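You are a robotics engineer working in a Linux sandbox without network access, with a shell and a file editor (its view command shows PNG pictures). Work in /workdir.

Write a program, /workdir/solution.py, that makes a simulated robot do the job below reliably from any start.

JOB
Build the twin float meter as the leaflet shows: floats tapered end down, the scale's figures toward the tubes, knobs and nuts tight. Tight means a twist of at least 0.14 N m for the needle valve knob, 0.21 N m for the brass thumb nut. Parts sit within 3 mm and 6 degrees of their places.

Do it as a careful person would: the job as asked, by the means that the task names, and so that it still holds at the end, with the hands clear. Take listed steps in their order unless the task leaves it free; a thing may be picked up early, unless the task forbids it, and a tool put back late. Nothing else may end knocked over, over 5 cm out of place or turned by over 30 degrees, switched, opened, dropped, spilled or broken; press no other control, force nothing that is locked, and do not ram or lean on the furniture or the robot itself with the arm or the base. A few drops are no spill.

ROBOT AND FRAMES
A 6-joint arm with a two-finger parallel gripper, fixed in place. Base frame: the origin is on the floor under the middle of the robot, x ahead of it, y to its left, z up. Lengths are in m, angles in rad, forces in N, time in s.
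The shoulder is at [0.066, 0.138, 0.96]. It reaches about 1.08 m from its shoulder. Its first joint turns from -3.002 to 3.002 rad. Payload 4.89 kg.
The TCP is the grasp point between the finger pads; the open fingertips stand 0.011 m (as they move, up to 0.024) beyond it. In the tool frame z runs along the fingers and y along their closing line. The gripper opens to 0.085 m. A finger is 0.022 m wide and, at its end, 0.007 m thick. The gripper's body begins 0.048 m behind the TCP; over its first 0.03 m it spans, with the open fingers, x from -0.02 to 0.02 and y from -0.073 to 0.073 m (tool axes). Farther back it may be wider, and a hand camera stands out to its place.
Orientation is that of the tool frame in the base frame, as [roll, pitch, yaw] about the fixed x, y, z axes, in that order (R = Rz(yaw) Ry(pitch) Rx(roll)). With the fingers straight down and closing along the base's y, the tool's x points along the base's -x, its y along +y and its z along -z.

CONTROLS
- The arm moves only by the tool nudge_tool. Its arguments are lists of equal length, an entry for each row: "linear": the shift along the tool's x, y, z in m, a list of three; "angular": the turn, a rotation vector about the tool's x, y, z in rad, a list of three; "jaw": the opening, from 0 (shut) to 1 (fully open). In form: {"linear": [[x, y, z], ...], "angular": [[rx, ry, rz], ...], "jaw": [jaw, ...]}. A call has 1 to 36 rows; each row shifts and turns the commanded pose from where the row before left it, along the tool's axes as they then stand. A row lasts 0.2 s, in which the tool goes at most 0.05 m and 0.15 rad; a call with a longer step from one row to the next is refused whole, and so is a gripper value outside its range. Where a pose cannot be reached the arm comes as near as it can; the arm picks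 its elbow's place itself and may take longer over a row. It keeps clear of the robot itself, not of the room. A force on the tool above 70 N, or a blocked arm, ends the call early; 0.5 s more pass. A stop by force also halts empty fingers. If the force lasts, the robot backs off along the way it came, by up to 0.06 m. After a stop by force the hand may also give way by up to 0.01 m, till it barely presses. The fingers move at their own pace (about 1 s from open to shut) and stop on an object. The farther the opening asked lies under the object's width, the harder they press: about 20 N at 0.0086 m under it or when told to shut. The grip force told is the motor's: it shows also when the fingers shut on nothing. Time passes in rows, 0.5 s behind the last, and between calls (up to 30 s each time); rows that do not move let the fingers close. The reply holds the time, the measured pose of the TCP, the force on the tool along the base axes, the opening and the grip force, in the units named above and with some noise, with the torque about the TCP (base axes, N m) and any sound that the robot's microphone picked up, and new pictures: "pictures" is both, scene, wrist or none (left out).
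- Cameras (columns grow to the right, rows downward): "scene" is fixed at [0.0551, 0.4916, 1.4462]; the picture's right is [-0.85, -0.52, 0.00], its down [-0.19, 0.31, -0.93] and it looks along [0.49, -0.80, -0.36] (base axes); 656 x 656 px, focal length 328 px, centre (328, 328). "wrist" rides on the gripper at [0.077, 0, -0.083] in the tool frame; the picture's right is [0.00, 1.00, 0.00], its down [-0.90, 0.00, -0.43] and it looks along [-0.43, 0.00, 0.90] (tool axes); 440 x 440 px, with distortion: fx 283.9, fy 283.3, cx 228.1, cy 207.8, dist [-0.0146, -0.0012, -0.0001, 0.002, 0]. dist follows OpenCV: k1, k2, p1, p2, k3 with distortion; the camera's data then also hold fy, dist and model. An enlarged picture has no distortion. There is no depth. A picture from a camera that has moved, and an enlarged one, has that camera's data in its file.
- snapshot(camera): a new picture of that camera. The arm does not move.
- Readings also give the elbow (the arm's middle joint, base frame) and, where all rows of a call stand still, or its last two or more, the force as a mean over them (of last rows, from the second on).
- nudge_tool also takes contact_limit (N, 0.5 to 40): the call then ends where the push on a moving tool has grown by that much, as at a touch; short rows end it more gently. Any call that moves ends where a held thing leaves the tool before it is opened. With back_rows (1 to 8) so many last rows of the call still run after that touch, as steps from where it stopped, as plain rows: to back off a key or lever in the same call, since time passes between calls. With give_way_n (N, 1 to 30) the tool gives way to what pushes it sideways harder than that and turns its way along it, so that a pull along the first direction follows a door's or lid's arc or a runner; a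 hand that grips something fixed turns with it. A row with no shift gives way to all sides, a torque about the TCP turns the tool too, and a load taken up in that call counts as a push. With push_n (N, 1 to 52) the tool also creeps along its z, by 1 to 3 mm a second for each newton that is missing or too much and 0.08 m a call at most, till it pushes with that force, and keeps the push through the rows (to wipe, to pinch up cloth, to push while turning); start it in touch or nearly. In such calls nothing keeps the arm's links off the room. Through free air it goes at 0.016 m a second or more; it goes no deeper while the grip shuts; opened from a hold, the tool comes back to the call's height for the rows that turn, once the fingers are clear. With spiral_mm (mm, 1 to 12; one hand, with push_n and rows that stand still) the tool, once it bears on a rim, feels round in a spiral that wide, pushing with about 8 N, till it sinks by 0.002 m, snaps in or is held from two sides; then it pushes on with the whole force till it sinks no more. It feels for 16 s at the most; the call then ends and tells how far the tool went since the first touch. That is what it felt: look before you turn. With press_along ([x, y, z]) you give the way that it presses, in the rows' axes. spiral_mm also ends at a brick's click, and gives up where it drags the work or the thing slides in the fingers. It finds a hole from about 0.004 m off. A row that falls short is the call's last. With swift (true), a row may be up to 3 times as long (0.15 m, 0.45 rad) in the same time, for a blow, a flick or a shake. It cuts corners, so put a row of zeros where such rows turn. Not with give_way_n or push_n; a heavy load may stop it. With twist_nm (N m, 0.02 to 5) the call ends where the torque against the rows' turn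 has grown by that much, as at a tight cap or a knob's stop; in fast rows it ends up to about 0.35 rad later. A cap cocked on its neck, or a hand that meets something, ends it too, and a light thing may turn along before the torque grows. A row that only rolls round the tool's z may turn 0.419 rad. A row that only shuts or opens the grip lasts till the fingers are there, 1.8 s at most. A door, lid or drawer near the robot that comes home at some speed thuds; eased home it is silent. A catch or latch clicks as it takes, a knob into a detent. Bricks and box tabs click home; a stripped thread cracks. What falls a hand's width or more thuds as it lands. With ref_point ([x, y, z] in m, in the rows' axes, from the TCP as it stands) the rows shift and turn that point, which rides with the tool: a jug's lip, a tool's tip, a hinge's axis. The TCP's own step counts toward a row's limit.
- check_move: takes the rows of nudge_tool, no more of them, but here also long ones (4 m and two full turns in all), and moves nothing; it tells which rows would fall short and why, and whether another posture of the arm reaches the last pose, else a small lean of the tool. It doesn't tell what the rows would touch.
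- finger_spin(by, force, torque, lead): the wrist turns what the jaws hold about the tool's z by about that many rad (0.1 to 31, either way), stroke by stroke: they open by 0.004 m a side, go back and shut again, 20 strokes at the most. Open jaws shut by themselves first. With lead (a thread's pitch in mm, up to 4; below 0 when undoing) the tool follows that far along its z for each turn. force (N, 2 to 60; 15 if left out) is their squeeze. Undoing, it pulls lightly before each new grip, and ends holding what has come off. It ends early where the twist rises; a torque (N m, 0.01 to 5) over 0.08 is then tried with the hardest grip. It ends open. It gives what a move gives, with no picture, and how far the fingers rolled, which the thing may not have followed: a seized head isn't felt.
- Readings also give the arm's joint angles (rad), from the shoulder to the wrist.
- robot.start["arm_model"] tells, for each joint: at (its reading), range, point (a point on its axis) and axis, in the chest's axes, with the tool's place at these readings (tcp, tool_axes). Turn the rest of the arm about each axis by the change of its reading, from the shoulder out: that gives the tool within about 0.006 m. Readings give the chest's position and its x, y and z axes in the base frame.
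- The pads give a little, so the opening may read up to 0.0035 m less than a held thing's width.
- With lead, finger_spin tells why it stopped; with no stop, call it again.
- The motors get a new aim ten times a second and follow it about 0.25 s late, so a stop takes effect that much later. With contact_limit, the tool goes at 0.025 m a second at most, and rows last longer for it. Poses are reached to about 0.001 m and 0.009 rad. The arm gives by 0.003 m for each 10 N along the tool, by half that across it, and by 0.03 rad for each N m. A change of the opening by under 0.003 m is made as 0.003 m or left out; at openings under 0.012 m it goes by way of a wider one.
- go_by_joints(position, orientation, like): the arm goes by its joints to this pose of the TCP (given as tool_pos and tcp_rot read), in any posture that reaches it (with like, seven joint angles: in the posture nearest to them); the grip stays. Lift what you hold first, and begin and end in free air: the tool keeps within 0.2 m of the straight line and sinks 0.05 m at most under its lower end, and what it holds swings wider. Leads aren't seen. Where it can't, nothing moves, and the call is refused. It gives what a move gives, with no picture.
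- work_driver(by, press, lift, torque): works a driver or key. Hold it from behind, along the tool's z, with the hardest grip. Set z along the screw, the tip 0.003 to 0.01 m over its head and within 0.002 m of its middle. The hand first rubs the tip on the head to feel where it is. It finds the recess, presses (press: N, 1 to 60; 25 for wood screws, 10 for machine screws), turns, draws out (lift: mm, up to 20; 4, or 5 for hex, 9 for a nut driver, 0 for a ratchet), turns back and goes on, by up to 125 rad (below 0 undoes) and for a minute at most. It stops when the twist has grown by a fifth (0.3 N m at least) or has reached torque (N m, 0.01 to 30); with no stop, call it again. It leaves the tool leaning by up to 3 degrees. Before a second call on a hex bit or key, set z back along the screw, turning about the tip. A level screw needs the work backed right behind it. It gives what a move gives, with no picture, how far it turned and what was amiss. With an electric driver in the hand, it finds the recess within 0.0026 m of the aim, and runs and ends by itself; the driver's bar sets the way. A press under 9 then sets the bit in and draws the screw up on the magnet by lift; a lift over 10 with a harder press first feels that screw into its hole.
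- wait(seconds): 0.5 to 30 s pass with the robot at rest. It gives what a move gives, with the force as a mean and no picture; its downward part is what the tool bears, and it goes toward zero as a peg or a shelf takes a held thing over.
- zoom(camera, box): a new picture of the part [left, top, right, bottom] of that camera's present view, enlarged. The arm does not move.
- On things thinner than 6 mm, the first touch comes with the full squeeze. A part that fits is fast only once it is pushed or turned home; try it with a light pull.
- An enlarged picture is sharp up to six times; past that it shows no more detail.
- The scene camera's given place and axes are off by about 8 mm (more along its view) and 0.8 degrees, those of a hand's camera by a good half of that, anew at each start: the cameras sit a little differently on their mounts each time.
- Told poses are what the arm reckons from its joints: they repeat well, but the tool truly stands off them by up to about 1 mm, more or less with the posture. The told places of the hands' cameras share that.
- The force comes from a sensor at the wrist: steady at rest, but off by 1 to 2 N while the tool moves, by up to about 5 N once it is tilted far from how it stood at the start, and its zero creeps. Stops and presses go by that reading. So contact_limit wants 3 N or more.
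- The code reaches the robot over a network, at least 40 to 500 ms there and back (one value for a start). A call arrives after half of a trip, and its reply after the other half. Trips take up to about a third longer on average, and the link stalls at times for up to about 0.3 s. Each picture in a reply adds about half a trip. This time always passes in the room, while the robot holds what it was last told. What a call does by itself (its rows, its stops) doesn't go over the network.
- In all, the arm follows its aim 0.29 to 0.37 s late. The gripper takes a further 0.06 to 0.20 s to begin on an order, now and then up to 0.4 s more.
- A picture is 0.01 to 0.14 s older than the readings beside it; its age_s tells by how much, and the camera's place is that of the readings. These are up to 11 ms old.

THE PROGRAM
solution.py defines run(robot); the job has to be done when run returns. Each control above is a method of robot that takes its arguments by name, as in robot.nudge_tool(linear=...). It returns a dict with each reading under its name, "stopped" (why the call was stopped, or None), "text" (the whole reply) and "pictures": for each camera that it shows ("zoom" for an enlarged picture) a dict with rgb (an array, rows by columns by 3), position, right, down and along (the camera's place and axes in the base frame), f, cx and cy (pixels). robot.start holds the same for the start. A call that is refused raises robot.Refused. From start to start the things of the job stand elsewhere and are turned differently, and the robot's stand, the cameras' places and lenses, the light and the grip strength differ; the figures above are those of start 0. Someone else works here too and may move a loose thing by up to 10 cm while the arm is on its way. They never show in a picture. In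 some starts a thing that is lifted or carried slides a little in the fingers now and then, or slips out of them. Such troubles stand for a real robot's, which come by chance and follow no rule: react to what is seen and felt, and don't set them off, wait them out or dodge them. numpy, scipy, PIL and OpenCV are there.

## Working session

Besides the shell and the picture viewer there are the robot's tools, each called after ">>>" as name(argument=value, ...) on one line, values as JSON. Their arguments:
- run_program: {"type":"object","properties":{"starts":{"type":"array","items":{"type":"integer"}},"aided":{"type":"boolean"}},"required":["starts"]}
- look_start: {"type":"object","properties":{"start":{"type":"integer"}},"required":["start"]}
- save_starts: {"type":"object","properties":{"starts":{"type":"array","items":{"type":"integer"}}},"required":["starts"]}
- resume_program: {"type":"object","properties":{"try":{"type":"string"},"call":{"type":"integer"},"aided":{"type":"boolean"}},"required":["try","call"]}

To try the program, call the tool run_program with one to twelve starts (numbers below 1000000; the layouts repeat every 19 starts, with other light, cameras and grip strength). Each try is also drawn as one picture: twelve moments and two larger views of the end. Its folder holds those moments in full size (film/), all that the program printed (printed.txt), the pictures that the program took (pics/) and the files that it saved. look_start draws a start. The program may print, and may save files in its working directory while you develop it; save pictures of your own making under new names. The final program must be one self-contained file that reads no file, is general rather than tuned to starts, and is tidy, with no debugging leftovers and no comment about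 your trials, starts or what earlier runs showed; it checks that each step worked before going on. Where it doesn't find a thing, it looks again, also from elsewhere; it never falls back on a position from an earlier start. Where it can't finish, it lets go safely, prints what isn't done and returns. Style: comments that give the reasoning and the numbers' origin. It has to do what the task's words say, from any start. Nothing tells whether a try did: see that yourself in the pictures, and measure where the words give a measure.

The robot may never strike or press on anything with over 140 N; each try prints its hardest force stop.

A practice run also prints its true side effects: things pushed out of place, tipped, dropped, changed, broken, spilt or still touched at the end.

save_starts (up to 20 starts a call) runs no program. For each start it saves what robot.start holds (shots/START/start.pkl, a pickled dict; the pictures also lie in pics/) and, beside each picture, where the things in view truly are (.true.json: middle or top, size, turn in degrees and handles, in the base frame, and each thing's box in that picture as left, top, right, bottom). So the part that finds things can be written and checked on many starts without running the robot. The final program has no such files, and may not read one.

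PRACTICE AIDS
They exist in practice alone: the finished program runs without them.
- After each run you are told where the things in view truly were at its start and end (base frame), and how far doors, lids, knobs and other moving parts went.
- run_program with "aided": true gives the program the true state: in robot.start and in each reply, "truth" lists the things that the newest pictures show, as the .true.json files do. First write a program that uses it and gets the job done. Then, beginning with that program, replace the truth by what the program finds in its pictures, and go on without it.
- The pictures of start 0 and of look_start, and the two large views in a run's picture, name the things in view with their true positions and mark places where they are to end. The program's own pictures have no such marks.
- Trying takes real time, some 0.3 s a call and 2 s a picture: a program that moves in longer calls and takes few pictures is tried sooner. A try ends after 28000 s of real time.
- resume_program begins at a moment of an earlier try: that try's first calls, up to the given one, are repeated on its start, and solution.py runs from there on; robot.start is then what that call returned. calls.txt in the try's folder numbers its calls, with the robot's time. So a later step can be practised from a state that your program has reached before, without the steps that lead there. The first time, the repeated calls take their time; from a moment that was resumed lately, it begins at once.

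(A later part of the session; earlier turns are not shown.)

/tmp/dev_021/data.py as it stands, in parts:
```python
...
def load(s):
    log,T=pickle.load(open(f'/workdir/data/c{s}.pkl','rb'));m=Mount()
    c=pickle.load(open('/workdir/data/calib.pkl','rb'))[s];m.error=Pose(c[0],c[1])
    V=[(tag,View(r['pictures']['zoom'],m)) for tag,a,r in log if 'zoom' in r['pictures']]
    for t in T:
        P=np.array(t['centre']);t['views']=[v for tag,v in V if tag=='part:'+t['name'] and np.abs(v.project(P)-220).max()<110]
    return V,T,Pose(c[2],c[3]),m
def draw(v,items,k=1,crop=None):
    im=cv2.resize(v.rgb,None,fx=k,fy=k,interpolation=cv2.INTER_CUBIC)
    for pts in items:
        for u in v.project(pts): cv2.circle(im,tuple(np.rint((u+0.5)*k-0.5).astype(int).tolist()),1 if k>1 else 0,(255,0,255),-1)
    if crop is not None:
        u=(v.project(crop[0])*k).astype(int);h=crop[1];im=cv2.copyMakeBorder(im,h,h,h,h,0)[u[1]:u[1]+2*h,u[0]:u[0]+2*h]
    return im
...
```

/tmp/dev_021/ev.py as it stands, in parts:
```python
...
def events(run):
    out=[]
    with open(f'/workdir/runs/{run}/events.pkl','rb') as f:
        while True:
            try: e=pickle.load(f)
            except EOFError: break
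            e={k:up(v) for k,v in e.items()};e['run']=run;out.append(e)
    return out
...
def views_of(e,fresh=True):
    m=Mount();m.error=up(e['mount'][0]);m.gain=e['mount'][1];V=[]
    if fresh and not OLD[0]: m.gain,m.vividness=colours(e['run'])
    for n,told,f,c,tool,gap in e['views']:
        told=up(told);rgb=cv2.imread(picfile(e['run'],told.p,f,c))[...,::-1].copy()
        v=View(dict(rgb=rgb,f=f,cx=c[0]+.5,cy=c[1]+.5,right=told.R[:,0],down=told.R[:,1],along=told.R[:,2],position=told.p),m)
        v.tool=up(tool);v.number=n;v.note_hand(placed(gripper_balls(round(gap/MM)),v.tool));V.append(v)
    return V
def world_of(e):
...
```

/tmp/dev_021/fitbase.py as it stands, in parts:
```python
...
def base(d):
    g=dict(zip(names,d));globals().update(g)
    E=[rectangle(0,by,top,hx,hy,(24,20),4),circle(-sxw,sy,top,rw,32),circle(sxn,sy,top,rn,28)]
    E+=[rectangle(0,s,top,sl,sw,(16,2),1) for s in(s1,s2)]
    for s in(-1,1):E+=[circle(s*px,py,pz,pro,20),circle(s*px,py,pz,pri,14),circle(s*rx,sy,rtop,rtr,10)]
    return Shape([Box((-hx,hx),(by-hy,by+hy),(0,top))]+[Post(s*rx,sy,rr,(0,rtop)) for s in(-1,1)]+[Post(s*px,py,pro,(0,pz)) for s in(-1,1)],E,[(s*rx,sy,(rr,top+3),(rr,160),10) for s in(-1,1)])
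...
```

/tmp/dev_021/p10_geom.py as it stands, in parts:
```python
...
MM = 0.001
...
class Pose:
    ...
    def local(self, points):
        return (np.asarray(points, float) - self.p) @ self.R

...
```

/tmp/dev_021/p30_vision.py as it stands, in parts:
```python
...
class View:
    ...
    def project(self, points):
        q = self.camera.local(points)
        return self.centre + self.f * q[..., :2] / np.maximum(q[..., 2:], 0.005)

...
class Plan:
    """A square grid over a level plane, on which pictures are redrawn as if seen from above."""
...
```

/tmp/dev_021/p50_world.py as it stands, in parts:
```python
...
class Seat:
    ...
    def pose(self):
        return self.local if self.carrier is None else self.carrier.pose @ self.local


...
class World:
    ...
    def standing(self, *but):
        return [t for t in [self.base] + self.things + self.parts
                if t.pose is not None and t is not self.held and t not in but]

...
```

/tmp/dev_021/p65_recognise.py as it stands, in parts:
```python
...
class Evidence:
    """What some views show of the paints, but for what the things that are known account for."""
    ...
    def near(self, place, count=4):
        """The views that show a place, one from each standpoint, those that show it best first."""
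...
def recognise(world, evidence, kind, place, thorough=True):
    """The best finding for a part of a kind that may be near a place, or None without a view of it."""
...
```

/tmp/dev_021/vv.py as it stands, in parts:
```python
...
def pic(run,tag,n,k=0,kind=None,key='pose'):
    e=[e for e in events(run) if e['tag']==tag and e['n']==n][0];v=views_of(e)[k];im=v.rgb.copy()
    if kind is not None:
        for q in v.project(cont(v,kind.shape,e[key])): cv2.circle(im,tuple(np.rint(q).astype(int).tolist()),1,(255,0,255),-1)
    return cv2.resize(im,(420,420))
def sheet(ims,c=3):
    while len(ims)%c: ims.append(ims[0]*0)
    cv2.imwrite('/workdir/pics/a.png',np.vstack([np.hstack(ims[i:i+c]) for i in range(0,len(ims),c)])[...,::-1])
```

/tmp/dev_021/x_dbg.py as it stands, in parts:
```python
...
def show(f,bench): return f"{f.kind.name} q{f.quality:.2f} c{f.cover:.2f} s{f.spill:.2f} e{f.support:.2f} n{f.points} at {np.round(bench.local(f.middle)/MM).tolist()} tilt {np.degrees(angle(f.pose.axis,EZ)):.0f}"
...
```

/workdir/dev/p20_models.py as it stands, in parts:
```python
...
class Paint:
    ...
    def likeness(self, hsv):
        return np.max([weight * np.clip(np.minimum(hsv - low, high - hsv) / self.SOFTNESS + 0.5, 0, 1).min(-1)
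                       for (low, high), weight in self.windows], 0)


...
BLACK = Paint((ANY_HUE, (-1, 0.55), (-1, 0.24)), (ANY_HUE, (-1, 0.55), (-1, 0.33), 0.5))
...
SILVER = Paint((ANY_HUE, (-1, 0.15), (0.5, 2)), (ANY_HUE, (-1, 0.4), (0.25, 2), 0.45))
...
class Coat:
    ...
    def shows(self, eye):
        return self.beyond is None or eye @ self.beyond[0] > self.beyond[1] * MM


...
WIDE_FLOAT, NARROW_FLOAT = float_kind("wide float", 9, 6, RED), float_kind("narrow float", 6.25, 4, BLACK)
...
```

```bash
cd /workdir; for s in 101 107 96 97 102; do echo "#### $s"; grep -E "layout|TROUBLE|WRONG|MISSING|TIGHT|BEARS|FOUND|DONE|HEARD|STOPPED|SHORT|no slot|touch (above|down)|shove|Traceback" runs/021_start$s/log.txt | grep -v "click" | cut -c1-170; done
```

```text
#### 101
     0    0 layout 9
   263  110 MISSING narrow float
   549  173 TIGHT needle valve knob 0.24
   827  238 TIGHT needle valve knob 0.25
  1231  480 FOUND None true [([-338.0, -189.0, 11.0], 0), ([-341.0, 23.0, 14.0], 0)]
  1234  481 SHORT [-0.7, 1.6, -40.6] [-0. -0.  0.] clock: 1234.1
  1234  481 DONE 7 cpu 204
#### 107
     0    0 layout 0
   560  167 TIGHT needle valve knob 0.24
   870  236 TIGHT needle valve knob 0.27
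  1082  329 HEARD ['heard: thud']
  1117  347 HEARD ['heard: thud']
  1722  590 TIGHT brass thumb nut 0.19
  1743  594 BEARS True stopped in row 3: the torque grew by the amount asked; the commanded pose is now
  1786  615 TIGHT brass thumb nut 0.23
  1812  630 TIGHT brass thumb nut 0.15
  1833  634 BEARS True stopped in row 3: the torque grew by the amount asked; the commanded pose is now
  1850  639 DONE 15 cpu 159
#### 96
     0    0 layout 9
   317  120 MISSING narrow float
   614  181 TIGHT needle valve knob 0.43
   899  244 TIGHT needle valve knob 0.69
  1310  460 FOUND ([-397.0, -168.0, 12.0], 0) true [([-397.0, -168.0, 11.0], 0), ([-145.0, 28.0, 14.0], 0)]
  1973  732 TIGHT brass thumb nut 0.35
  1993  743 TIGHT brass thumb nut 0.33
  2011  754 TIGHT brass thumb nut 0.34
  2018  758 DONE 15 cpu 206
#### 97
     0    0 layout 9
   557  169 TIGHT needle valve knob 0.24
   861  237 TIGHT needle valve knob 0.24
  1079  336 TROUBLE it isn't where it was seen []
  1090  342 FOUND ([-124.0, -6.0, 12.0], 0) true [([-125.0, -6.0, 11.0], 0), ([-220.0, -16.0, 14.0], 0)]
  1099  345 TROUBLE it isn't where it was seen []
  1110  351 FOUND ([-124.0, -6.0, 12.0], 0) true [([-125.0, -6.0, 11.0], 0), ([-220.0, -16.0, 14.0], 0)]
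  1119  354 TROUBLE it isn't where it was seen []
  1137  362 FOUND ([-124.0, -6.0, 12.0], 0) true [([-125.0, -6.0, 11.0], 0), ([-220.0, -16.0, 14.0], 0)]
  1146  365 TROUBLE it isn't where it was seen []
  1163  373 FOUND ([-124.0, -6.0, 12.0], 0) true [([-125.0, -6.0, 11.0], 0), ([-220.0, -16.0, 14.0], 0)]
  1169  376 TROUBLE it isn't where it was seen []
  1180  382 FOUND ([-124.0, -6.0, 12.0], 0) true [([-125.0, -6.0, 11.0], 0), ([-220.0, -16.0, 14.0], 0)]
  1189  385 TROUBLE it isn't where it was seen []
  1206  393 FOUND ([-124.0, -6.0, 12.0], 0) true [([-125.0, -6.0, 11.0], 0), ([-220.0, -16.0, 14.0], 0)]
  1215  396 TROUBLE it isn't where it was seen []
  1226  402 FOUND ([-124.0, -8.0, 12.0], 9) true [([-125.0, -6.0, 11.0], 0), ([-220.0, -16.0, 14.0], 0)]
  1236  406 TROUBLE it isn't where it was seen []
  1253  415 FOUND ([-124.0, -6.0, 12.0], 0) true [([-125.0, -6.0, 11.0], 0), ([-220.0, -16.0, 14.0], 0)]
  1260  418 TROUBLE it isn't where it was seen []
  1271  424 FOUND ([-124.0, -7.0, 12.0], 0) true [([-125.0, -6.0, 11.0], 0), ([-220.0, -16.0, 14.0], 0)]
  1280  427 TROUBLE it isn't where it was seen []
  1297  435 FOUND ([-124.0, -6.0, 12.0], 0) true [([-125.0, -6.0, 11.0], 0), ([-220.0, -16.0, 14.0], 0)]
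  1904  693 TIGHT brass thumb nut 0.19
  1925  697 BEARS True stopped in row 2: the torque grew by the amount asked; the commanded pose is now
  1934  698 SHORT [-0.4, -0.1, 0.2] [-0.    0.    0.07] clock: 1934.1
  1938  700 TROUBLE a stroke was stopped: it fell short of its aim
  1968  719 TIGHT brass thumb nut 0.22
  1989  723 BEARS True stopped in row 3: the torque grew by the amount asked; the commanded pose is now
  2022  739 TIGHT brass thumb nut 0.14
  2044  743 BEARS True stopped in row 4: the torque grew by the amount asked; the commanded pose is now
  2079  759 TIGHT brass thumb nut 0.16
  2100  763 BEARS True stopped in row 4: the torque grew by the amount asked; the commanded pose is now
  2117  768 DONE 15 cpu 216
#### 102
     0    0 layout 14
   545  163 TIGHT needle valve knob 0.26
   825  227 TIGHT needle valve knob 0.25
  1068  332 HEARD ['heard: thud, thud']
  1068  332 STOPPED stopped in row 10: the held thing left the tool; the commanded pose is now the measured one
  1068  332 TROUBLE the arm was stopped on its way: stopped in row 10: the held thing left the tool; the commanded pose is now the measured one ['heard: thud, thud']
  1124  372 FOUND ([-34.0, -130.0, 11.0], 180) true [([-35.0, -130.0, 11.0], 180), ([-242.0, -62.0, 14.0], 0)]
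  1183  393 FOUND ([60.0, -159.0, 7.0], 91) true [([59.0, -159.0, 6.0], 89), ([-242.0, -62.0, 14.0], 0)]
  1193  396 TROUBLE it isn't where it was seen []
  1206  402 FOUND ([60.0, -159.0, 6.0], 91) true [([59.0, -159.0, 6.0], 89), ([-242.0, -62.0, 14.0], 0)]
  1218  405 TROUBLE it isn't where it was seen []
  1232  411 FOUND ([60.0, -159.0, 7.0], 91) true [([59.0, -159.0, 6.0], 89), ([-242.0, -62.0, 14.0], 0)]
  1276  432 FOUND ([60.0, -159.0, 12.0], 0) true [([60.0, -160.0, 11.0], 0), ([-242.0, -62.0, 14.0], 0)]
  1306  447 HEARD ['heard: thud']
  1892  693 TIGHT brass thumb nut 0.24
  1918  708 TIGHT brass thumb nut 0.25
  1955  730 TIGHT brass thumb nut 0.27
  1962  734 DONE 15 cpu 193
```

```bash
cd /workdir; grep -v "  lower" runs/021_start101/log.txt | awk '$1<270 || $1>1050' | grep -v -E "calib|found|stroke" | cut -c1-230; cat dev/vv.py
```

```text
     0    0 layout 9
    22   12 mount [-3.5, 3.0, -6.1] [-0.1  -0.22  0.17] [1. 1. 1.]
    45   42 balance [0.84 0.82 0.82] 1.21
    45   42 guesses scale plate 50 [(np.float64(1.05), [-0.224, -0.177, 0.052]), (np.float64(0.92), [0.245, 0.087, 0.056])]
    66   46 inspect 2 ['scale plate q1.02 c0.94 s0.00 e0.16 n67 at [-270.0, -300.0, 34.0] tilt 72']
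    77   50 inspect 2 ['scale plate q1.38 c0.86 s0.00 e0.52 n169 at [245.0, 88.0, 56.0] tilt 0']
    77   50 guesses splash guard 10 [(np.float64(1.34), [0.257, -0.034, 0.012]), (np.float64(1.33), [0.257, -0.034, 0.012]), (np.float64(1.21), [0.257, -0.034, 0.012]), (np.float64(1.01), [0.251, 0.032, 0.056]), (np.float64(0.77),
    92   54 inspect 2 ['splash guard q0.64 c0.94 s0.39 e0.08 n98 at [279.0, -88.0, 28.0] tilt 80', 'head block q1.52 c0.79 s0.00 e0.73 n209 at [257.0, -33.0, 12.0] tilt 0']
   105   58 inspect 2 ['splash guard q1.39 c0.76 s0.00 e0.63 n167 at [250.0, 32.0, 56.0] tilt 0', 'head block q0.48 c0.00 s0.00 e0.48 n141 at [289.0, -32.0, 17.0] tilt 6']
   116   60 inspect 3 ['splash guard q1.37 c0.74 s0.00 e0.63 n240 at [250.0, 33.0, 56.0] tilt 0', 'head block q0.40 c0.00 s0.00 e0.40 n191 at [287.0, -32.0, 17.0] tilt 6']
   116   60 guesses wide tube bush 10 [(np.float64(1.5), [-0.243, -0.135, 0.013]), (np.float64(1.49), [-0.243, -0.135, 0.013]), (np.float64(1.47), [-0.393, -0.121, 0.013]), (np.float64(0.85), [-0.245, -0.138, 0.013]), (np.float64(
   139   64 inspect 2 ['wide tube bush q0.93 c0.68 s0.00 e0.30 n260 at [-241.0, -139.0, 19.0] tilt 157', 'narrow tube bush q1.85 c0.96 s0.00 e0.89 n360 at [-243.0, -135.0, 13.0] tilt 0']
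   150   68 inspect 2 ['wide tube bush q1.84 c0.98 s0.00 e0.86 n403 at [-393.0, -121.0, 13.0] tilt 0', 'narrow tube bush q0.88 c0.99 s0.40 e0.31 n360 at [-393.0, -121.0, 19.0] tilt 43']
   150   68 guesses wide float stop 10 [(np.float64(1.28), [-0.341, 0.023, 0.014]), (np.float64(1.28), [-0.378, 0.072, 0.014]), (np.float64(1.28), [-0.378, 0.072, 0.014]), (np.float64(1.28), [-0.378, 0.072, 0.014]), (np.float64(0.
   161   72 inspect 2 ['wide float stop q0.90 c0.75 s0.05 e0.20 n349 at [-340.0, 24.0, 20.0] tilt 99', 'narrow float stop q1.72 c0.93 s0.00 e0.78 n208 at [-341.0, 23.0, 14.0] tilt 0']
   169   76 inspect 2 ['wide float stop q1.73 c0.95 s0.00 e0.79 n242 at [-378.0, 73.0, 14.0] tilt 0', 'narrow float stop q0.71 c0.99 s0.48 e0.21 n212 at [-377.0, 69.0, 14.0] tilt 0']
   169   76 guesses needle valve knob 10 [(np.float64(1.51), [0.279, -0.11, 0.019]), (np.float64(1.51), [0.279, -0.11, 0.019]), (np.float64(1.49), [0.279, -0.111, 0.019]), (np.float64(1.3), [0.169, -0.165, 0.015]), (np.float64(1.3
   184   80 inspect 2 ['needle valve knob q1.71 c0.92 s0.00 e0.78 n225 at [279.0, -111.0, 19.0] tilt 1']
   191   84 inspect 2 ['needle valve knob q1.72 c0.95 s0.00 e0.77 n223 at [169.0, -165.0, 15.0] tilt 0']
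   191   84 guesses brass thumb nut 10 [(np.float64(1.27), [0.339, 0.074, 0.011]), (np.float64(0.94), [0.394, -0.021, 0.008])]
   202   88 inspect 2 ['brass thumb nut q1.66 c0.88 s0.07 e0.85 n272 at [339.0, 74.0, 11.0] tilt 0']
   208   92 inspect 2 ['brass thumb nut q1.68 c0.87 s0.01 e0.82 n279 at [393.0, -22.0, 10.0] tilt 20']
   208   92 guesses wide float 10 [(np.float64(1.28), [-0.149, -0.191, 0.012]), (np.float64(1.24), [-0.149, -0.191, 0.011])]
   218   96 inspect 2 ['wide float q1.46 c0.91 s0.00 e0.55 n250 at [-150.0, -191.0, 11.0] tilt 0']
   218   96 guesses wide sight tube 50 [(np.float64(1.16), [-0.18, 0.075, 0.054]), (np.float64(1.15), [-0.18, 0.076, 0.054]), (np.float64(1.15), [-0.18, 0.076, 0.054]), (np.float64(1.15), [-0.18, 0.076, 0.054]), (np.float64(1.14),
   234  100 inspect 2 ['wide sight tube q1.15 c0.76 s0.00 e0.39 n489 at [-180.0, 75.0, 54.0] tilt 0', 'narrow sight tube q0.80 c0.85 s0.16 e0.15 n489 at [-180.0, 78.0, 54.0] tilt 0']
   244  104 inspect 2 ['wide sight tube q0.64 c0.56 s0.00 e0.09 n446 at [-247.0, 58.0, 54.0] tilt 0', 'narrow sight tube q1.10 c0.68 s0.00 e0.42 n445 at [-244.0, 57.0, 54.0] tilt 0']
   244  104 guesses narrow float 10 [(np.float64(0.84), [0.535, 0.156, 0.012])]
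   259  108 inspect 2 ['narrow float q0.63 c0.80 s0.29 e0.12 n235 at [541.0, 142.0, 10.0] tilt 56']
   263  110 inspect 3 ['narrow float q0.63 c0.74 s0.30 e0.20 n322 at [539.0, 160.0, 7.0] tilt 95']
   263  110 guesses narrow float 50 []
   263  110 MISSING narrow float
   263  110 ===== needle valve knob
   263  110 plan seat 0.17 grip [0.0, 0.0, 44.6] 0 slant 0
  1058  370 guesses narrow float 10 [(np.float64(0.7), [0.536, 0.141, 0.011]), (np.float64(0.5), [0.391, -0.043, 0.012]), (np.float64(0.47), [-0.242, 0.062, 0.012])]
  1070  374 inspect 2 ['narrow float q0.66 c0.71 s0.28 e0.24 n217 at [538.0, 125.0, 8.0] tilt 97']
  1075  376 inspect 3 ['narrow float q0.65 c0.74 s0.29 e0.21 n325 at [539.0, 156.0, 6.0] tilt 92']
  1082  380 inspect 2 ['narrow float q0.63 c0.77 s0.28 e0.16 n196 at [539.0, 198.0, 8.0] tilt 77']
  1086  382 inspect 3 ['narrow float q0.67 c0.77 s0.29 e0.20 n309 at [540.0, 199.0, 6.0] tilt 90']
  1095  386 inspect 2 ['narrow float q0.81 c0.85 s0.26 e0.22 n175 at [391.0, -41.0, 13.0] tilt 164']
  1101  388 inspect 3 ['narrow float q0.59 c0.68 s0.23 e0.14 n133 at [388.0, -42.0, 7.0] tilt 93']
  1113  392 inspect 2 ['narrow float q0.38 c0.18 s0.02 e0.22 n123 at [-244.0, 60.0, 17.0] tilt 149']
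  1113  392 guesses narrow float 50 [(np.float64(0.48), [0.392, -0.045, 0.012])]
  1184  462 guesses narrow float 10 [(np.float64(0.62), [0.537, -0.02, 0.012]), (np.float64(0.53), [0.54, 0.197, 0.01])]
  1200  466 inspect 2 ['narrow float q0.67 c0.74 s0.09 e0.02 n214 at [558.0, -24.0, 12.0] tilt 17']
  1208  470 inspect 2 ['narrow float q0.68 c0.77 s0.32 e0.23 n217 at [540.0, 202.0, 7.0] tilt 94']
  1212  472 inspect 3 ['narrow float q0.66 c0.79 s0.32 e0.19 n324 at [540.0, 237.0, 7.0] tilt 83']
  1218  476 inspect 2 ['narrow float q0.68 c0.89 s0.30 e0.09 n237 at [543.0, 201.0, 11.0] tilt 43']
  1218  476 guesses narrow float 50 [(np.float64(0.53), [0.54, 0.178, 0.011])]
  1231  480 inspect 2 ['narrow float q0.63 c0.84 s0.32 e0.11 n231 at [543.0, 178.0, 7.0] tilt 70']
  1231  480 FOUND None true [([-338.0, -189.0, 11.0], 0), ([-341.0, 23.0, 14.0], 0)]
  1234  481 SHORT [-0.7, 1.6, -40.6] [-0. -0.  0.] clock: 1234.1
tool_pos: [0.3632, -0.8636, 1.031]
tcp_rot: [3.141, 0.181, 1.962]
wrist_force: [1.5, -0.5, 0.0]
ft_torque: [0.01, 0.17, -0.03]
finger_gap: 0.0852
grip_force: 0.0
joint angles: [-1.389, 1.189, 0.0, 0.033, 1.4, 1.532, -0.206]
elbow: [0.138, -0.3868, 1.118]
out of reach, approached as far
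  1234  481 DONE 7 cpu 204
  1242  485 end wide tube bush [-23.2, 8.1, 41.0] [0.772, 0.79] 0
  1242  485 end wide sight tube [-23.2, 8.1, 90.0] [0.78, 0.88] 0
  1242  485 end wide float [-21.8, 8.1, 51.0] [0.78, 0.803] 0
  1242  485 end wide float stop [-378.0, 72.4, 14.0] [0.744, 0.764] 0
  1242  485 end narrow tube bush [22.1, 8.0, 41.0] [0.772, 0.79] 0
  1242  485 end narrow sight tube [22.1, 8.0, 90.0] [0.78, 0.88] 0
  1242  485 end narrow float [-338.2, -188.6, 11.0] [0.74, 0.763] 0
  1242  485 end narrow float stop [-341.4, 22.9, 14.0] [0.744, 0.764] 0
  1242  485 end scale plate [244.3, 88.2, 56.0] [0.744, 0.848] 0
  1242  485 end splash guard [250.5, 32.3, 56.0] [0.744, 0.848] 0
  1242  485 end head block [256.7, -33.5, 12.0] [0.744, 0.76] 0
  1242  485 end needle valve knob [-34.6, -45.6, 56.0] [0.781, 0.811] 0
  1242  485 end brass thumb nut [338.3, 74.5, 11.0] [0.744, 0.759] 0
  1242  485 end needle valve knob [33.3, -45.8, 56.0] [0.781, 0.811] 0
  1242  485 end brass thumb nut [393.2, -21.7, 10.0] [0.736, 0.763] 20
  1242  485 end float meter base [-0.6, -0.4, 92.0] [0.74, 0.924] 0
exec(open('/workdir/dev/ev.py').read())
def pic(run,tag,n,k=0,kind=None,key='pose'):
    e=[e for e in events(run) if e['tag']==tag and e['n']==n][0];v=views_of(e)[k];im=v.rgb.copy()
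    if kind is not None:
        for q in v.project(cont(v,kind.shape,e[key])): cv2.circle(im,tuple(np.rint(q).astype(int).tolist()),1,(255,0,255),-1)
    return cv2.resize(im,(420,420))
def sheet(ims,c=3):
    while len(ims)%c: ims.append(ims[0]*0)
    cv2.imwrite('/workdir/pics/a.png',np.vstack([np.hstack(ims[i:i+c]) for i in range(0,len(ims),c)])[...,::-1])
```

```bash
cd /workdir; cat dev/ev.py; cat > /tmp/a.py <<'EOF'
exec(open('/workdir/dev/vv.py').read())
ims=[]
for run,P in (('021_start101',(-338,-189,11)),('021_start96',(-397,-168,11))):
  for e in events(run):
    if e['tag']=='survey':
        w=world_of(e);V=views_of(e);p=w.base.pose(np.array(P)*MM);ev=Evidence(V,w.standing())
        vs=[v for v in V if v.shows(p,6)];print(run,e['n'],len(V),len(vs),'near',len(ev.near(p)),'margin',cv2.pointPolygonTest(e['outline'],tuple(p[:2]),True),np.round(w.base.pose.local(np.c_[e['outline'].reshape(-1,2),np.zeros(len(e['outline']))])[:,:2]/MM).tolist())
        f=recognise(w,ev,NARROW_FLOAT,p,False)
        if f: print('   ',show(f,w.base.pose))
        for v in vs[:3]:
            q=v.project(p).astype(int);im=cv2.copyMakeBorder(v.rgb,50,50,50,50,0)[q[1]:q[1]+100,q[0]:q[0]+100]
            lk=cv2.copyMakeBorder((v.likeness(BLACK)*255).astype(np.uint8),50,50,50,50,0)[q[1]:q[1]+100,q[0]:q[0]+100]
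            ims.append(cv2.resize(np.hstack([im,np.dstack([lk]*3)]),(400,200)))
sheet(ims,3)
EOF
python3 /tmp/a.py
```

```text
# rebuilds worlds and views from a run's events.pkl
exec(open('/workdir/dev/lib.py').read())
class R_: pass
def up(x): return Pose(x[1],x[2]) if isinstance(x,tuple) and len(x)==3 and isinstance(x[0],str) and x[0]=='pose' else x
def events(run):
    out=[]
    with open(f'/workdir/runs/{run}/events.pkl','rb') as f:
        while True:
            try: e=pickle.load(f)
            except EOFError: break
            e={k:up(v) for k,v in e.items()};e['run']=run;out.append(e)
    return out
import json
@functools.lru_cache(None)
def picindex(run):
    fs=sorted(glob.glob(f'/workdir/runs/{run}/pics/*_zoom.json'));js=[json.load(open(f)) for f in fs]
    js=[j.get('camera',j) if isinstance(j.get('camera'),dict) else j for j in js]
    return fs,np.array([[*np.multiply(j['position'],1e4),j['f'],j['cx'],j['cy']] for j in js])
def picfile(run,p,f,c):
    fs,A=picindex(run);d=np.abs(A-[*(p*1e4),f,c[0]+.5,c[1]+.5]).sum(1);assert d.min()<3,d.min()
    return fs[d.argmin()][:-4]+'png'
OLD=[False]
@functools.lru_cache(None)
def colours(run):
    s=[e for e in events(run) if e['tag']=='survey'][0];V=views_of(s,False);m=Mount()
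    balance(m,V,[t for t in world_of(s).things if t.name=='tray']);return m.gain,m.vividness
def views_of(e,fresh=True):
    m=Mount();m.error=up(e['mount'][0]);m.gain=e['mount'][1];V=[]
    if fresh and not OLD[0]: m.gain,m.vividness=colours(e['run'])
    for n,told,f,c,tool,gap in e['views']:
        told=up(told);rgb=cv2.imread(picfile(e['run'],told.p,f,c))[...,::-1].copy()
        v=View(dict(rgb=rgb,f=f,cx=c[0]+.5,cy=c[1]+.5,right=told.R[:,0],down=told.R[:,1],along=told.R[:,2],position=told.p),m)
        v.tool=up(tool);v.number=n;v.note_hand(placed(gripper_balls(round(gap/MM)),v.tool));V.append(v)
    return V
def world_of(e):
    r=R_();r.start=pickle.load(open('/workdir/shots/0/start.pkl','rb'));w=World(r)
    w.arm.pose=w.arm.aim=e['tool'];w.arm.gap=e['gap'];w.in_hand=e['in_hand']
    for name,tube,pose,mounted in e['things']:
        pose=up(pose)
        if name=='meter base': w.base.pose=pose
        elif name=='leaflet': w.things.append(Thing(name,LEAFLET,pose,LEAFLET_COATS))
        elif name=='tray':
            t=Thing(name,TUBE_TRAY if tube else FRAME_TRAY,pose);w.things.append(t)
            w.holders+=[Seat([kind], at_mm(x, y, TRAY_FLOOR), t, 12) for kind, (x, y, _) in zip((WIDE_TUBE, NARROW_TUBE), TUBE_HOLDERS)] if tube else [Seat([SCALE, GUARD], at_mm(0, y, TRAY_FLOOR), t, 16) for y in (SCALE_HOLDER, GUARD_HOLDER)]
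        elif name in KINDS:
            p=Part(KINDS[name],pose);w.parts.append(p)
            if mounted: p.on_base=w.base.pose.inverse()@pose
            if name==e['held'] and w.held is None: w.held=p
    return w
def cont(v,shape,pose,others=()): return seen_contour(v,shape,pose,others).points
021_start101 42 24 2 near 2 margin 0.05839243762355129 [[-533.0, 290.0], [-533.0, 276.0], [-533.0, 234.0], [-534.0, 29.0], [-534.0, -106.0], [-534.0, -162.0], [-527.0, -169.0], [-457.0, -226.0], [-428.0, -247.0], [-407.0, -247.0], [-54.0, -248.0], [321.0, -249.0], [406.0, -249.0], [448.0, -249.0], [512.0, -200.0], [533.0, -179.0], [538.0, 143.0], [538.0, 291.0], [538.0, 306.0], [534.0, 309.0], [-268.0, 378.0], [-296.0, 378.0], [-303.0, 378.0]]
    narrow float q1.35 c0.94 s0.04 e0.45 n227 at [-337.0, -188.0, 12.0] tilt 0
021_start101 370 24 2 near 2 margin 0.05824562960451332 [[-533.0, 291.0], [-533.0, 276.0], [-533.0, 234.0], [-534.0, 29.0], [-534.0, -105.0], [-534.0, -162.0], [-527.0, -169.0], [-456.0, -226.0], [-428.0, -247.0], [-407.0, -247.0], [-53.0, -248.0], [321.0, -249.0], [406.0, -249.0], [449.0, -249.0], [512.0, -199.0], [534.0, -178.0], [538.0, 143.0], [538.0, 292.0], [538.0, 306.0], [535.0, 310.0], [-268.0, 378.0], [-296.0, 378.0], [-303.0, 378.0]]
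    narrow float q1.36 c0.94 s0.02 e0.44 n224 at [-337.0, -188.0, 12.0] tilt 0
021_start101 462 56 4 near 4 margin 0.05824562960451332 [[-533.0, 291.0], [-533.0, 276.0], [-533.0, 234.0], [-534.0, 29.0], [-534.0, -105.0], [-534.0, -162.0], [-527.0, -169.0], [-456.0, -226.0], [-428.0, -247.0], [-407.0, -247.0], [-53.0, -248.0], [321.0, -249.0], [406.0, -249.0], [449.0, -249.0], [512.0, -199.0], [534.0, -178.0], [538.0, 143.0], [538.0, 292.0], [538.0, 306.0], [535.0, 310.0], [-268.0, 378.0], [-296.0, 378.0], [-303.0, 378.0]]
    narrow float q1.30 c0.89 s0.02 e0.43 n454 at [-337.0, -189.0, 12.0] tilt 0
021_start96 42 24 2 near 2 margin 0.08085470384411741 [[-522.0, 275.0], [-529.0, 218.0], [-532.0, 101.0], [-533.0, -5.0], [-533.0, -90.0], [-533.0, -160.0], [-529.0, -171.0], [-522.0, -178.0], [-480.0, -213.0], [-441.0, -245.0], [-430.0, -249.0], [-416.0, -249.0], [411.0, -250.0], [418.0, -250.0], [443.0, -246.0], [517.0, -179.0], [531.0, -165.0], [532.0, 188.0], [532.0, 231.0], [532.0, 266.0], [525.0, 273.0], [398.0, 323.0], [345.0, 341.0], [327.0, 344.0], [-341.0, 342.0], [-373.0, 331.0]]
    narrow float q1.33 c0.95 s0.05 e0.43 n220 at [-396.0, -170.0, 11.0] tilt 0
021_start96 370 24 2 near 2 margin 0.07917921383348353 [[-521.0, 277.0], [-528.0, 220.0], [-532.0, 104.0], [-533.0, -2.0], [-533.0, -87.0], [-534.0, -158.0], [-530.0, -169.0], [-523.0, -176.0], [-481.0, -211.0], [-442.0, -243.0], [-432.0, -247.0], [-417.0, -247.0], [410.0, -252.0], [417.0, -252.0], [442.0, -248.0], [516.0, -181.0], [531.0, -167.0], [532.0, 186.0], [533.0, 229.0], [533.0, 264.0], [526.0, 271.0], [399.0, 321.0], [346.0, 339.0], [328.0, 343.0], [-340.0, 343.0], [-372.0, 333.0]]
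    narrow float q1.33 c0.95 s0.05 e0.43 n223 at [-397.0, -168.0, 12.0] tilt 0
021_start96 456 56 5 near 3 margin 0.07917921383348353 [[-521.0, 277.0], [-528.0, 220.0], [-532.0, 104.0], [-533.0, -2.0], [-533.0, -87.0], [-534.0, -158.0], [-530.0, -169.0], [-523.0, -176.0], [-481.0, -211.0], [-442.0, -243.0], [-432.0, -247.0], [-417.0, -247.0], [410.0, -252.0], [417.0, -252.0], [442.0, -248.0], [516.0, -181.0], [531.0, -167.0], [532.0, 186.0], [533.0, 229.0], [533.0, 264.0], [526.0, 271.0], [399.0, 321.0], [346.0, 339.0], [328.0, 343.0], [-340.0, 343.0], [-372.0, 333.0]]
    narrow float q1.38 c0.93 s0.04 e0.49 n354 at [-397.0, -168.0, 12.0] tilt 0
```

View /workdir/pics/a.png

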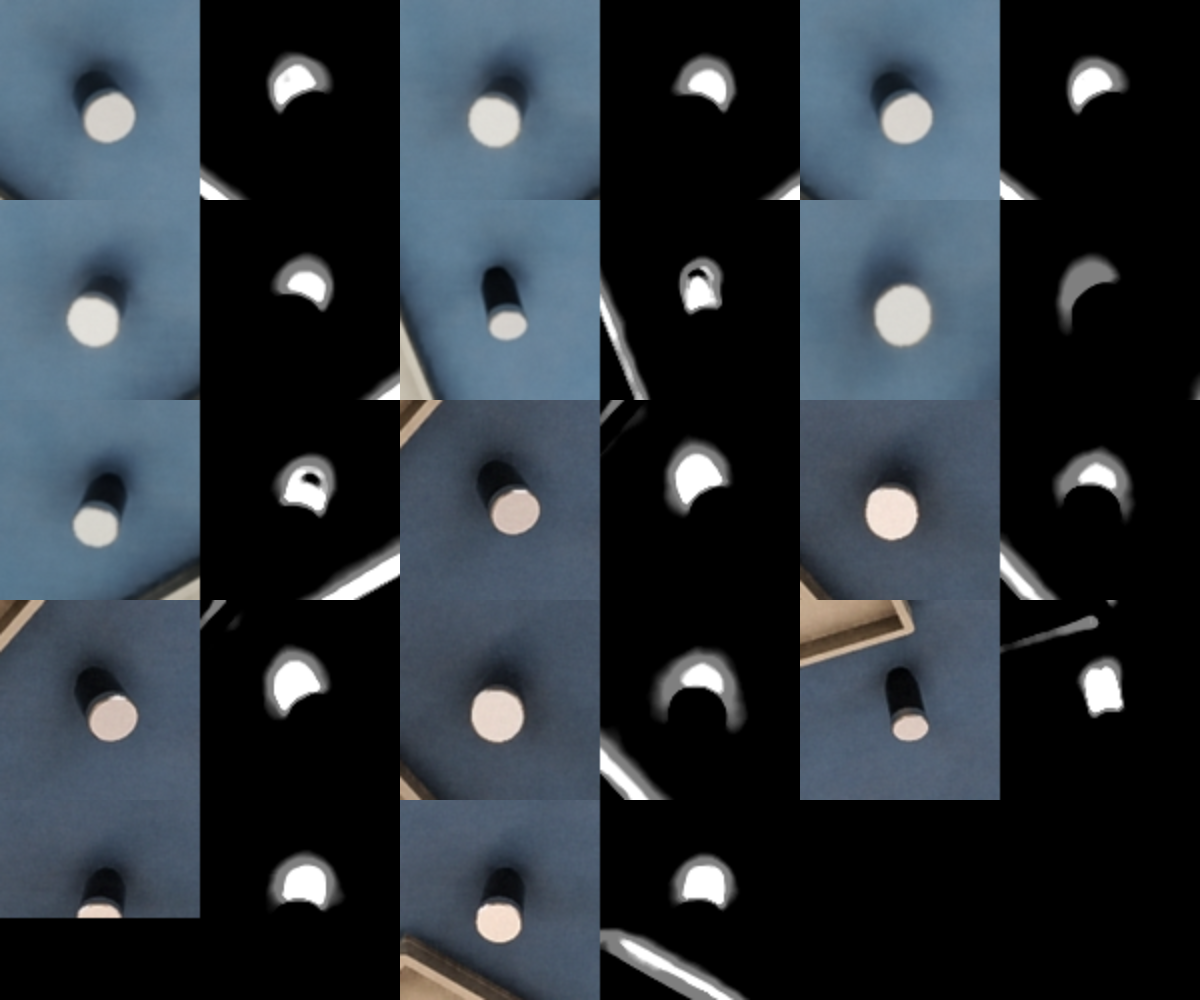

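```bash
cd /workdir; ls runs/*/events.pkl | wc -l; cat > dev/z3.py <<'EOF'
exec(open('/workdir/dev/vv.py').read())
def say(*a): pass
CASES=[]
for f in sorted(glob.glob('/workdir/runs/*/events.pkl')):
    run=f.split('/')[-2]
    try: A=events(run)
    except Exception as e: continue
    for i,e in enumerate(A):
        if e['tag']!='survey' or 'outline' not in e or any(t[0]=='narrow float' for t in e['things']): continue
        hv=[x for x in A[i:] if x['tag']=='hover' and x['part']=='narrow float']
        first=not any(x['tag']=='survey' for x in A[:i])
        if run=='021_start101': p=world_of(e).base.pose(np.array([-338,-189,11])*MM)
        elif hv and (first or hv[0]['n']-e['n']<30): p=hv[0]['pose'](NARROW_FLOAT.shape.middle)
        else: continue
        try: V=views_of(e)
        except Exception as x: continue
        w=world_of(e);plan=Plan(e['bench']((0,0.05,0)),0.6,3*MM);on=np.zeros(plan.places.shape[:2],np.uint8)
        cv2.fillConvexPoly(on,np.rint((e['outline']-plan.corner)/plan.cell).astype(np.int32),1);on=cv2.dilate(on,np.ones((5,5)))
        # the other parts are known by then
        later=[x for x in A[i:] if x['tag']=='hover']
        if first and later: w=world_of(later[0]);w.parts=[q for q in w.parts if q.kind is not NARROW_FLOAT]
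        ev=Evidence(V,w.standing());M={}
        for nm,paint,h in (('b',BLACK,10),('s',SILVER,20),('s6',SILVER,8)):
            votes=np.array([plan.draw(v,ev.votes(v,paint),0.74+h*MM) for v in V]);M[nm]=np.maximum(votes,0).sum(0)/np.maximum(np.abs(votes).sum(0),1.5)*on
        CASES.append((run,e['n'],plan.places,p,M));print(run,e['n'],flush=True)
pickle.dump(CASES,open('/tmp/black.pkl','wb'))
EOF
OMP_NUM_THREADS=2 timeout 570 python3 dev/z3.py | tr '\n' ';'
```

```text
33
013_start0 42;013_start10 42;013_start10 279;013_start13 42;013_start3 42;014_start0 42;014_start10 42;014_start2 42;014_start3 42;014_start4 42;014_start7 42;017_start0 42;017_start1 42;017_start1 393;017_start3 42;017_start5 42;017_start9 42;019_start0 42;019_start10 42;019_start12 42;019_start12 342;019_start4 42;019_start6 42;019_start6 499;019_start8 42;021_start101 42;021_start101 370;021_start101 462;021_start102 42;021_start102 368;021_start107 42;021_start96 42;021_start96 456;021_start97 42;
```

```bash
cd /workdir; cat > /tmp/b.py <<'EOF'
import pickle,numpy as np,cv2
C=pickle.load(open('/tmp/black.pkl','rb'))
def G(a,s): return cv2.GaussianBlur(a.astype(np.float32),(0,0),s/3)
def blob(a,s):
    g=G(a,s);gy,gx=np.gradient(g);gyy,gxy=np.gradient(gy);gxx=np.gradient(gx,axis=1)
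    return np.maximum(-(gxx+gyy)/2-np.hypot((gxx-gyy)/2,gxy),0)*(s/3)**2
def rank(share,P,p,thr=0):
    share=share.copy()
    for k in range(60):
        m=share.max()
        if m<=thr: break
        _,pa=cv2.connectedComponents((share>0.6*m).astype(np.uint8));patch=pa==pa.flat[share.argmax()]
        if np.linalg.norm(P[patch].mean(0)-p[:2])<0.013: return f'{k:2d}({m:.2f})'
        share[cv2.dilate(patch.astype(np.uint8),np.ones((5,5)))>0]=0
    return '--      '
for run,n,P,p,M in C:
    b=M['b'];s=np.maximum(M['s'],M['s6'])
    print(f'{run:13s}{n:4d}',round(p[2]-0.74,3),rank(G(b,3),P,p),rank(blob(b,4.5)*5,P,p),rank(blob(b,6)*5,P,p),rank(blob(M['s'],4.5)*5,P,p),rank(blob(b+M['s'],6)*5,P,p),rank(np.sqrt(blob(b,6)*5*G(s,5)),P,p),rank(blob(b,6)*5*(0.15+G(s,5)),P,p))
EOF
python3 /tmp/b.py
```

```text
013_start0     42 0.012  0(0.95)  0(1.10)  0(1.30)  0(1.34)  0(1.90)  0(0.72)  0(0.71)
013_start10    42 0.011  0(0.96)  1(0.93)  0(1.26)  8(0.41)  0(1.11)  1(0.34)  0(0.25)
013_start10   279 0.01  1(0.93)  0(0.79)  0(0.99)  8(0.47)  0(1.13)  0(0.38)  0(0.27)
013_start13    42 0.016  8(0.53)  1(0.82)  1(0.64)  0(1.16)  0(1.59)  0(0.52)  0(0.36)
013_start3     42 0.011  0(0.95)  0(1.08)  0(1.36)  0(1.18)  0(1.81)  0(0.67)  0(0.61)
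014_start0     42 0.012  0(0.94)  0(1.08)  0(1.28)  0(1.35)  0(1.92)  0(0.72)  0(0.71)
014_start10    42 0.011  0(0.97)  1(0.93)  0(1.26)  4(0.51)  0(1.08)  2(0.32)  0(0.23)
014_start2     42 0.011  0(0.97)  0(0.80)  0(0.98)  0(1.19)  0(1.78)  0(0.63)  0(0.54)
014_start3     42 0.012  0(0.95)  0(1.10)  0(1.36)  0(1.20)  0(1.79)  0(0.67)  0(0.61)
014_start4     42 0.016  0(0.85)  0(1.15)  0(1.15)  0(1.05)  0(1.70)  0(0.61)  0(0.50)
014_start7     42 0.012  6(0.72)  3(0.79)  3(0.83)  0(1.39)  0(1.46)  0(0.59)  0(0.47)
017_start0     42 0.012  0(0.94)  0(1.07)  0(1.26)  0(1.37)  0(2.02)  0(0.72)  0(0.70)
017_start1     42 0.011  2(0.81)  0(0.97)  1(0.91) --        2(0.91) --        5(0.14)
017_start1    393 0.011  9(0.47)  2(0.60)  1(0.61)  0(1.33)  0(1.72)  0(0.55)  0(0.39)
017_start3     42 0.012  0(0.94)  0(1.05)  0(1.31)  0(1.22)  0(1.84)  0(0.68)  0(0.62)
017_start5     42 0.016  3(0.67)  0(1.04)  0(0.87)  0(0.77)  0(1.45)  0(0.68)  0(0.59)
017_start9     42 0.016  2(0.71)  0(1.12)  0(0.95)  0(1.25)  0(1.60)  0(0.57)  0(0.43)
019_start0     42 0.012  0(0.94)  0(1.05)  0(1.26)  0(1.38)  0(2.01)  0(0.72)  0(0.70)
019_start10    42 0.01  0(0.97)  1(0.92)  0(1.26)  4(0.50)  0(1.08)  2(0.31)  0(0.23)
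019_start12    42 0.016 10(0.57)  3(0.86)  4(0.75)  0(1.23)  0(1.67)  0(0.64)  0(0.52)
019_start12   342 0.016  9(0.64)  2(1.01)  2(0.83)  0(1.09)  0(1.80)  0(0.63)  0(0.53)
019_start4     42 0.016  0(0.86)  0(1.16)  0(1.17)  0(0.87)  0(1.52)  0(0.55)  0(0.43)
019_start6     42 0.012 14(0.47)  7(0.43)  7(0.50)  0(1.32)  0(1.72)  0(0.51)  0(0.33)
019_start6    499 0.01  1(0.83)  1(0.73)  0(0.89) 17(0.34)  2(0.86)  3(0.27)  0(0.18)
019_start8     42 0.016  2(0.83)  0(1.17)  0(1.14)  0(0.82)  0(1.43)  1(0.53)  0(0.45)
021_start101   42 0.011 17(0.35)  9(0.33)  6(0.39)  0(1.33)  0(1.62)  0(0.46)  0(0.26)
021_start101  370 0.011 18(0.34)  9(0.31)  6(0.37)  0(1.33)  0(1.61)  0(0.46)  0(0.26)
021_start101  462 0.011 18(0.44)  6(0.52)  4(0.54)  0(1.33)  0(1.87)  0(0.59)  0(0.42)
021_start102   42 0.011  1(0.82)  1(0.96)  0(1.05)  0(1.32)  0(1.73)  0(0.64)  0(0.55)
021_start102  368 0.012  0(0.90)  0(1.27)  0(1.32) --        0(1.32) --        0(0.20)
021_start107   42 0.016  8(0.59)  2(0.93)  3(0.76)  0(1.07)  0(1.62)  0(0.59)  0(0.46)
021_start96    42 0.011 16(0.45)  4(0.63)  5(0.61)  0(1.37)  0(1.70)  0(0.53)  0(0.37)
021_start96   456 0.011  9(0.61)  6(0.46)  4(0.63)  0(1.34)  0(1.87)  0(0.63)  0(0.49)
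021_start97    42 0.011  0(0.94)  0(1.01)  0(1.15)  0(1.25)  0(1.76)  0(0.63)  0(0.55)
```

```bash
cd /workdir; grep -h "hover narrow float q" runs/01[79]*/log.txt runs/021*/log.txt | cut -c1-140; cat > /tmp/a.py <<'EOF'
exec(open('/workdir/dev/vv.py').read())
ims=[]
for run,ns in (('021_start97',(336,345,354,'last')),('021_start102',(396,405))):
  H=[e for e in events(run) if e['tag']=='hover' and e['part']=='narrow float']
  for n in ns:
    e=H[-1] if n=='last' else [e for e in H if e['n']==n][0]
    ims.append(pic(run,'hover',e['n'],0,NARROW_FLOAT))
sheet(ims,3)
EOF
python3 /tmp/a.py
```

```text
  1245  361 hover narrow float q1.02 c0.93 s0.63 e0.71 n115 at [-393.0, -19.0, 12.0] tilt 0 [-0.8, 0.7, -0.0]
  1279  357 hover narrow float q0.28 c0.42 s0.22 e0.09 n92 at [392.0, -53.0, 11.0] tilt 118 [-1.6, -0.0, 0.0]
  1349  400 hover narrow float q1.46 c0.95 s0.12 e0.63 n117 at [-396.0, -169.0, 11.0] tilt 0 [0.2, -0.1, -0.0]
  1213  344 hover narrow float q0.86 c0.89 s0.62 e0.58 n113 at [-372.0, 87.0, 12.0] tilt 1 [-0.4, -0.3, -0.0]
  1189  359 hover narrow float q1.50 c0.90 s0.00 e0.61 n116 at [-372.0, -32.0, 16.0] tilt 1 [-0.2, 0.1, -0.0]
  1148  328 hover narrow float q1.11 c0.54 s0.00 e0.57 n116 at [-321.0, -22.0, 16.0] tilt 1 [0.1, -0.0, -0.0]
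  1086  386 hover narrow float q1.28 c0.96 s0.28 e0.60 n116 at [-393.0, -18.0, 12.0] tilt 1 [-0.1, 0.2, -0.0]
  1024  330 hover narrow float q1.46 c0.95 s0.00 e0.51 n112 at [-194.0, -166.0, 10.0] tilt 91 [0.1, -0.0, 0.0]
  1064  351 hover narrow float q1.36 c0.87 s0.18 e0.67 n114 at [-100.0, -160.0, 12.0] tilt 1 [-0.1, 0.2, -0.0]
   632  349 hover narrow float q1.48 c0.91 s0.00 e0.57 n117 at [-274.0, -76.0, 16.0] tilt 0 [-0.1, -0.3, -0.0]
   508  254 hover narrow float q1.45 c0.85 s0.00 e0.59 n116 at [-255.0, 64.0, 16.0] tilt 1 [-0.3, 0.4, -0.0]
   540  271 hover narrow float q1.39 c0.82 s0.03 e0.60 n116 at [-143.0, 42.0, 16.0] tilt 1 [0.0, 0.2, -0.0]
   832  453 hover narrow float q1.17 c0.87 s0.34 e0.64 n114 at [-337.0, -190.0, 12.0] tilt 0 [-0.1, 0.3, -0.0]
   910  506 hover narrow float q1.54 c0.98 s0.01 e0.56 n108 at [-255.0, -70.0, 10.0] tilt 90 [-0.2, -0.0, -0.0]
   952  527 hover narrow float q1.00 c0.82 s0.42 e0.60 n90 at [-41.0, -156.0, 6.0] tilt 91 [-0.0, -0.3, -0.0]
   996  550 hover narrow float q1.06 c0.83 s0.42 e0.65 n116 at [-40.0, -163.0, 11.0] tilt 0 [-0.1, -0.0, -0.0]
  1094  410 hover narrow float q1.18 c0.53 s0.01 e0.65 n116 at [-248.0, 26.0, 16.0] tilt 1 [0.1, 0.1, -0.0]
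  1057  326 hover narrow float q1.37 c0.95 s0.24 e0.66 n113 at [-396.0, -137.0, 11.0] tilt 0 [0.4, 0.3, -0.0]
  1145  375 hover narrow float q1.37 c0.89 s0.13 e0.62 n108 at [-34.0, -130.0, 12.0] tilt 180 [0.2, 0.1, -0.0]
  1193  396 hover narrow float q0.54 c0.33 s0.40 e0.61 n117 at [60.0, -159.0, 7.0] tilt 91 [0.3, 0.1, -0.0]
  1218  405 hover narrow float q0.59 c0.36 s0.41 e0.64 n117 at [61.0, -160.0, 6.0] tilt 91 [-0.3, 0.3, -0.0]
  1241  414 hover narrow float q1.07 c0.93 s0.38 e0.52 n112 at [60.0, -159.0, 7.0] tilt 91 [0.2, -0.2, -0.0]
  1285  435 hover narrow float q0.95 c0.81 s0.53 e0.67 n116 at [61.0, -159.0, 11.0] tilt 0 [-0.0, -0.1, -0.0]
  1093  335 hover narrow float q1.54 c0.93 s0.01 e0.63 n114 at [-275.0, -77.0, 16.0] tilt 1 [-0.0, 0.3, -0.0]
  1319  463 hover narrow float q1.36 c0.94 s0.19 e0.61 n116 at [-396.0, -170.0, 11.0] tilt 0 [0.2, -0.0, -0.0]
  1079  336 hover narrow float q0.62 c0.65 s0.69 e0.66 n106 at [-124.0, -7.0, 11.0] tilt 0 [-0.2, 0.4, -0.0]
  1099  345 hover narrow float q0.50 c0.64 s0.74 e0.61 n103 at [-124.0, -7.0, 11.0] tilt 0 [-0.1, 0.4, -0.0]
  1119  354 hover narrow float q0.59 c0.66 s0.68 e0.62 n103 at [-124.0, -7.0, 11.0] tilt 0 [-0.2, 0.3, -0.0]
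  1146  365 hover narrow float q0.58 c0.67 s0.68 e0.59 n103 at [-124.0, -7.0, 11.0] tilt 0 [0.2, 0.4, -0.0]
  1169  376 hover narrow float q0.57 c0.66 s0.72 e0.63 n103 at [-124.0, -7.0, 11.0] tilt 0 [0.0, 0.3, -0.0]
  1189  385 hover narrow float q0.48 c0.60 s0.76 e0.64 n103 at [-124.0, -7.0, 12.0] tilt 0 [-0.3, 0.3, -0.0]
  1215  396 hover narrow float q0.56 c0.63 s0.69 e0.62 n105 at [-124.0, -7.0, 11.0] tilt 0 [-0.1, 0.6, -0.0]
  1236  406 hover narrow float q0.65 c0.83 s0.69 e0.51 n119 at [-123.0, -9.0, 12.0] tilt 9 [-0.2, -0.1, -0.0]
  1260  418 hover narrow float q0.56 c0.65 s0.72 e0.63 n104 at [-124.0, -7.0, 12.0] tilt 0 [-0.1, 0.1, -0.0]
  1280  427 hover narrow float q0.62 c0.66 s0.68 e0.64 n102 at [-124.0, -7.0, 12.0] tilt 0 [-0.2, 0.2, -0.0]
  1309  439 hover narrow float q0.88 c0.85 s0.72 e0.75 n114 at [-124.0, -7.0, 12.0] tilt 0 [-0.1, 0.0, -0.0]
```

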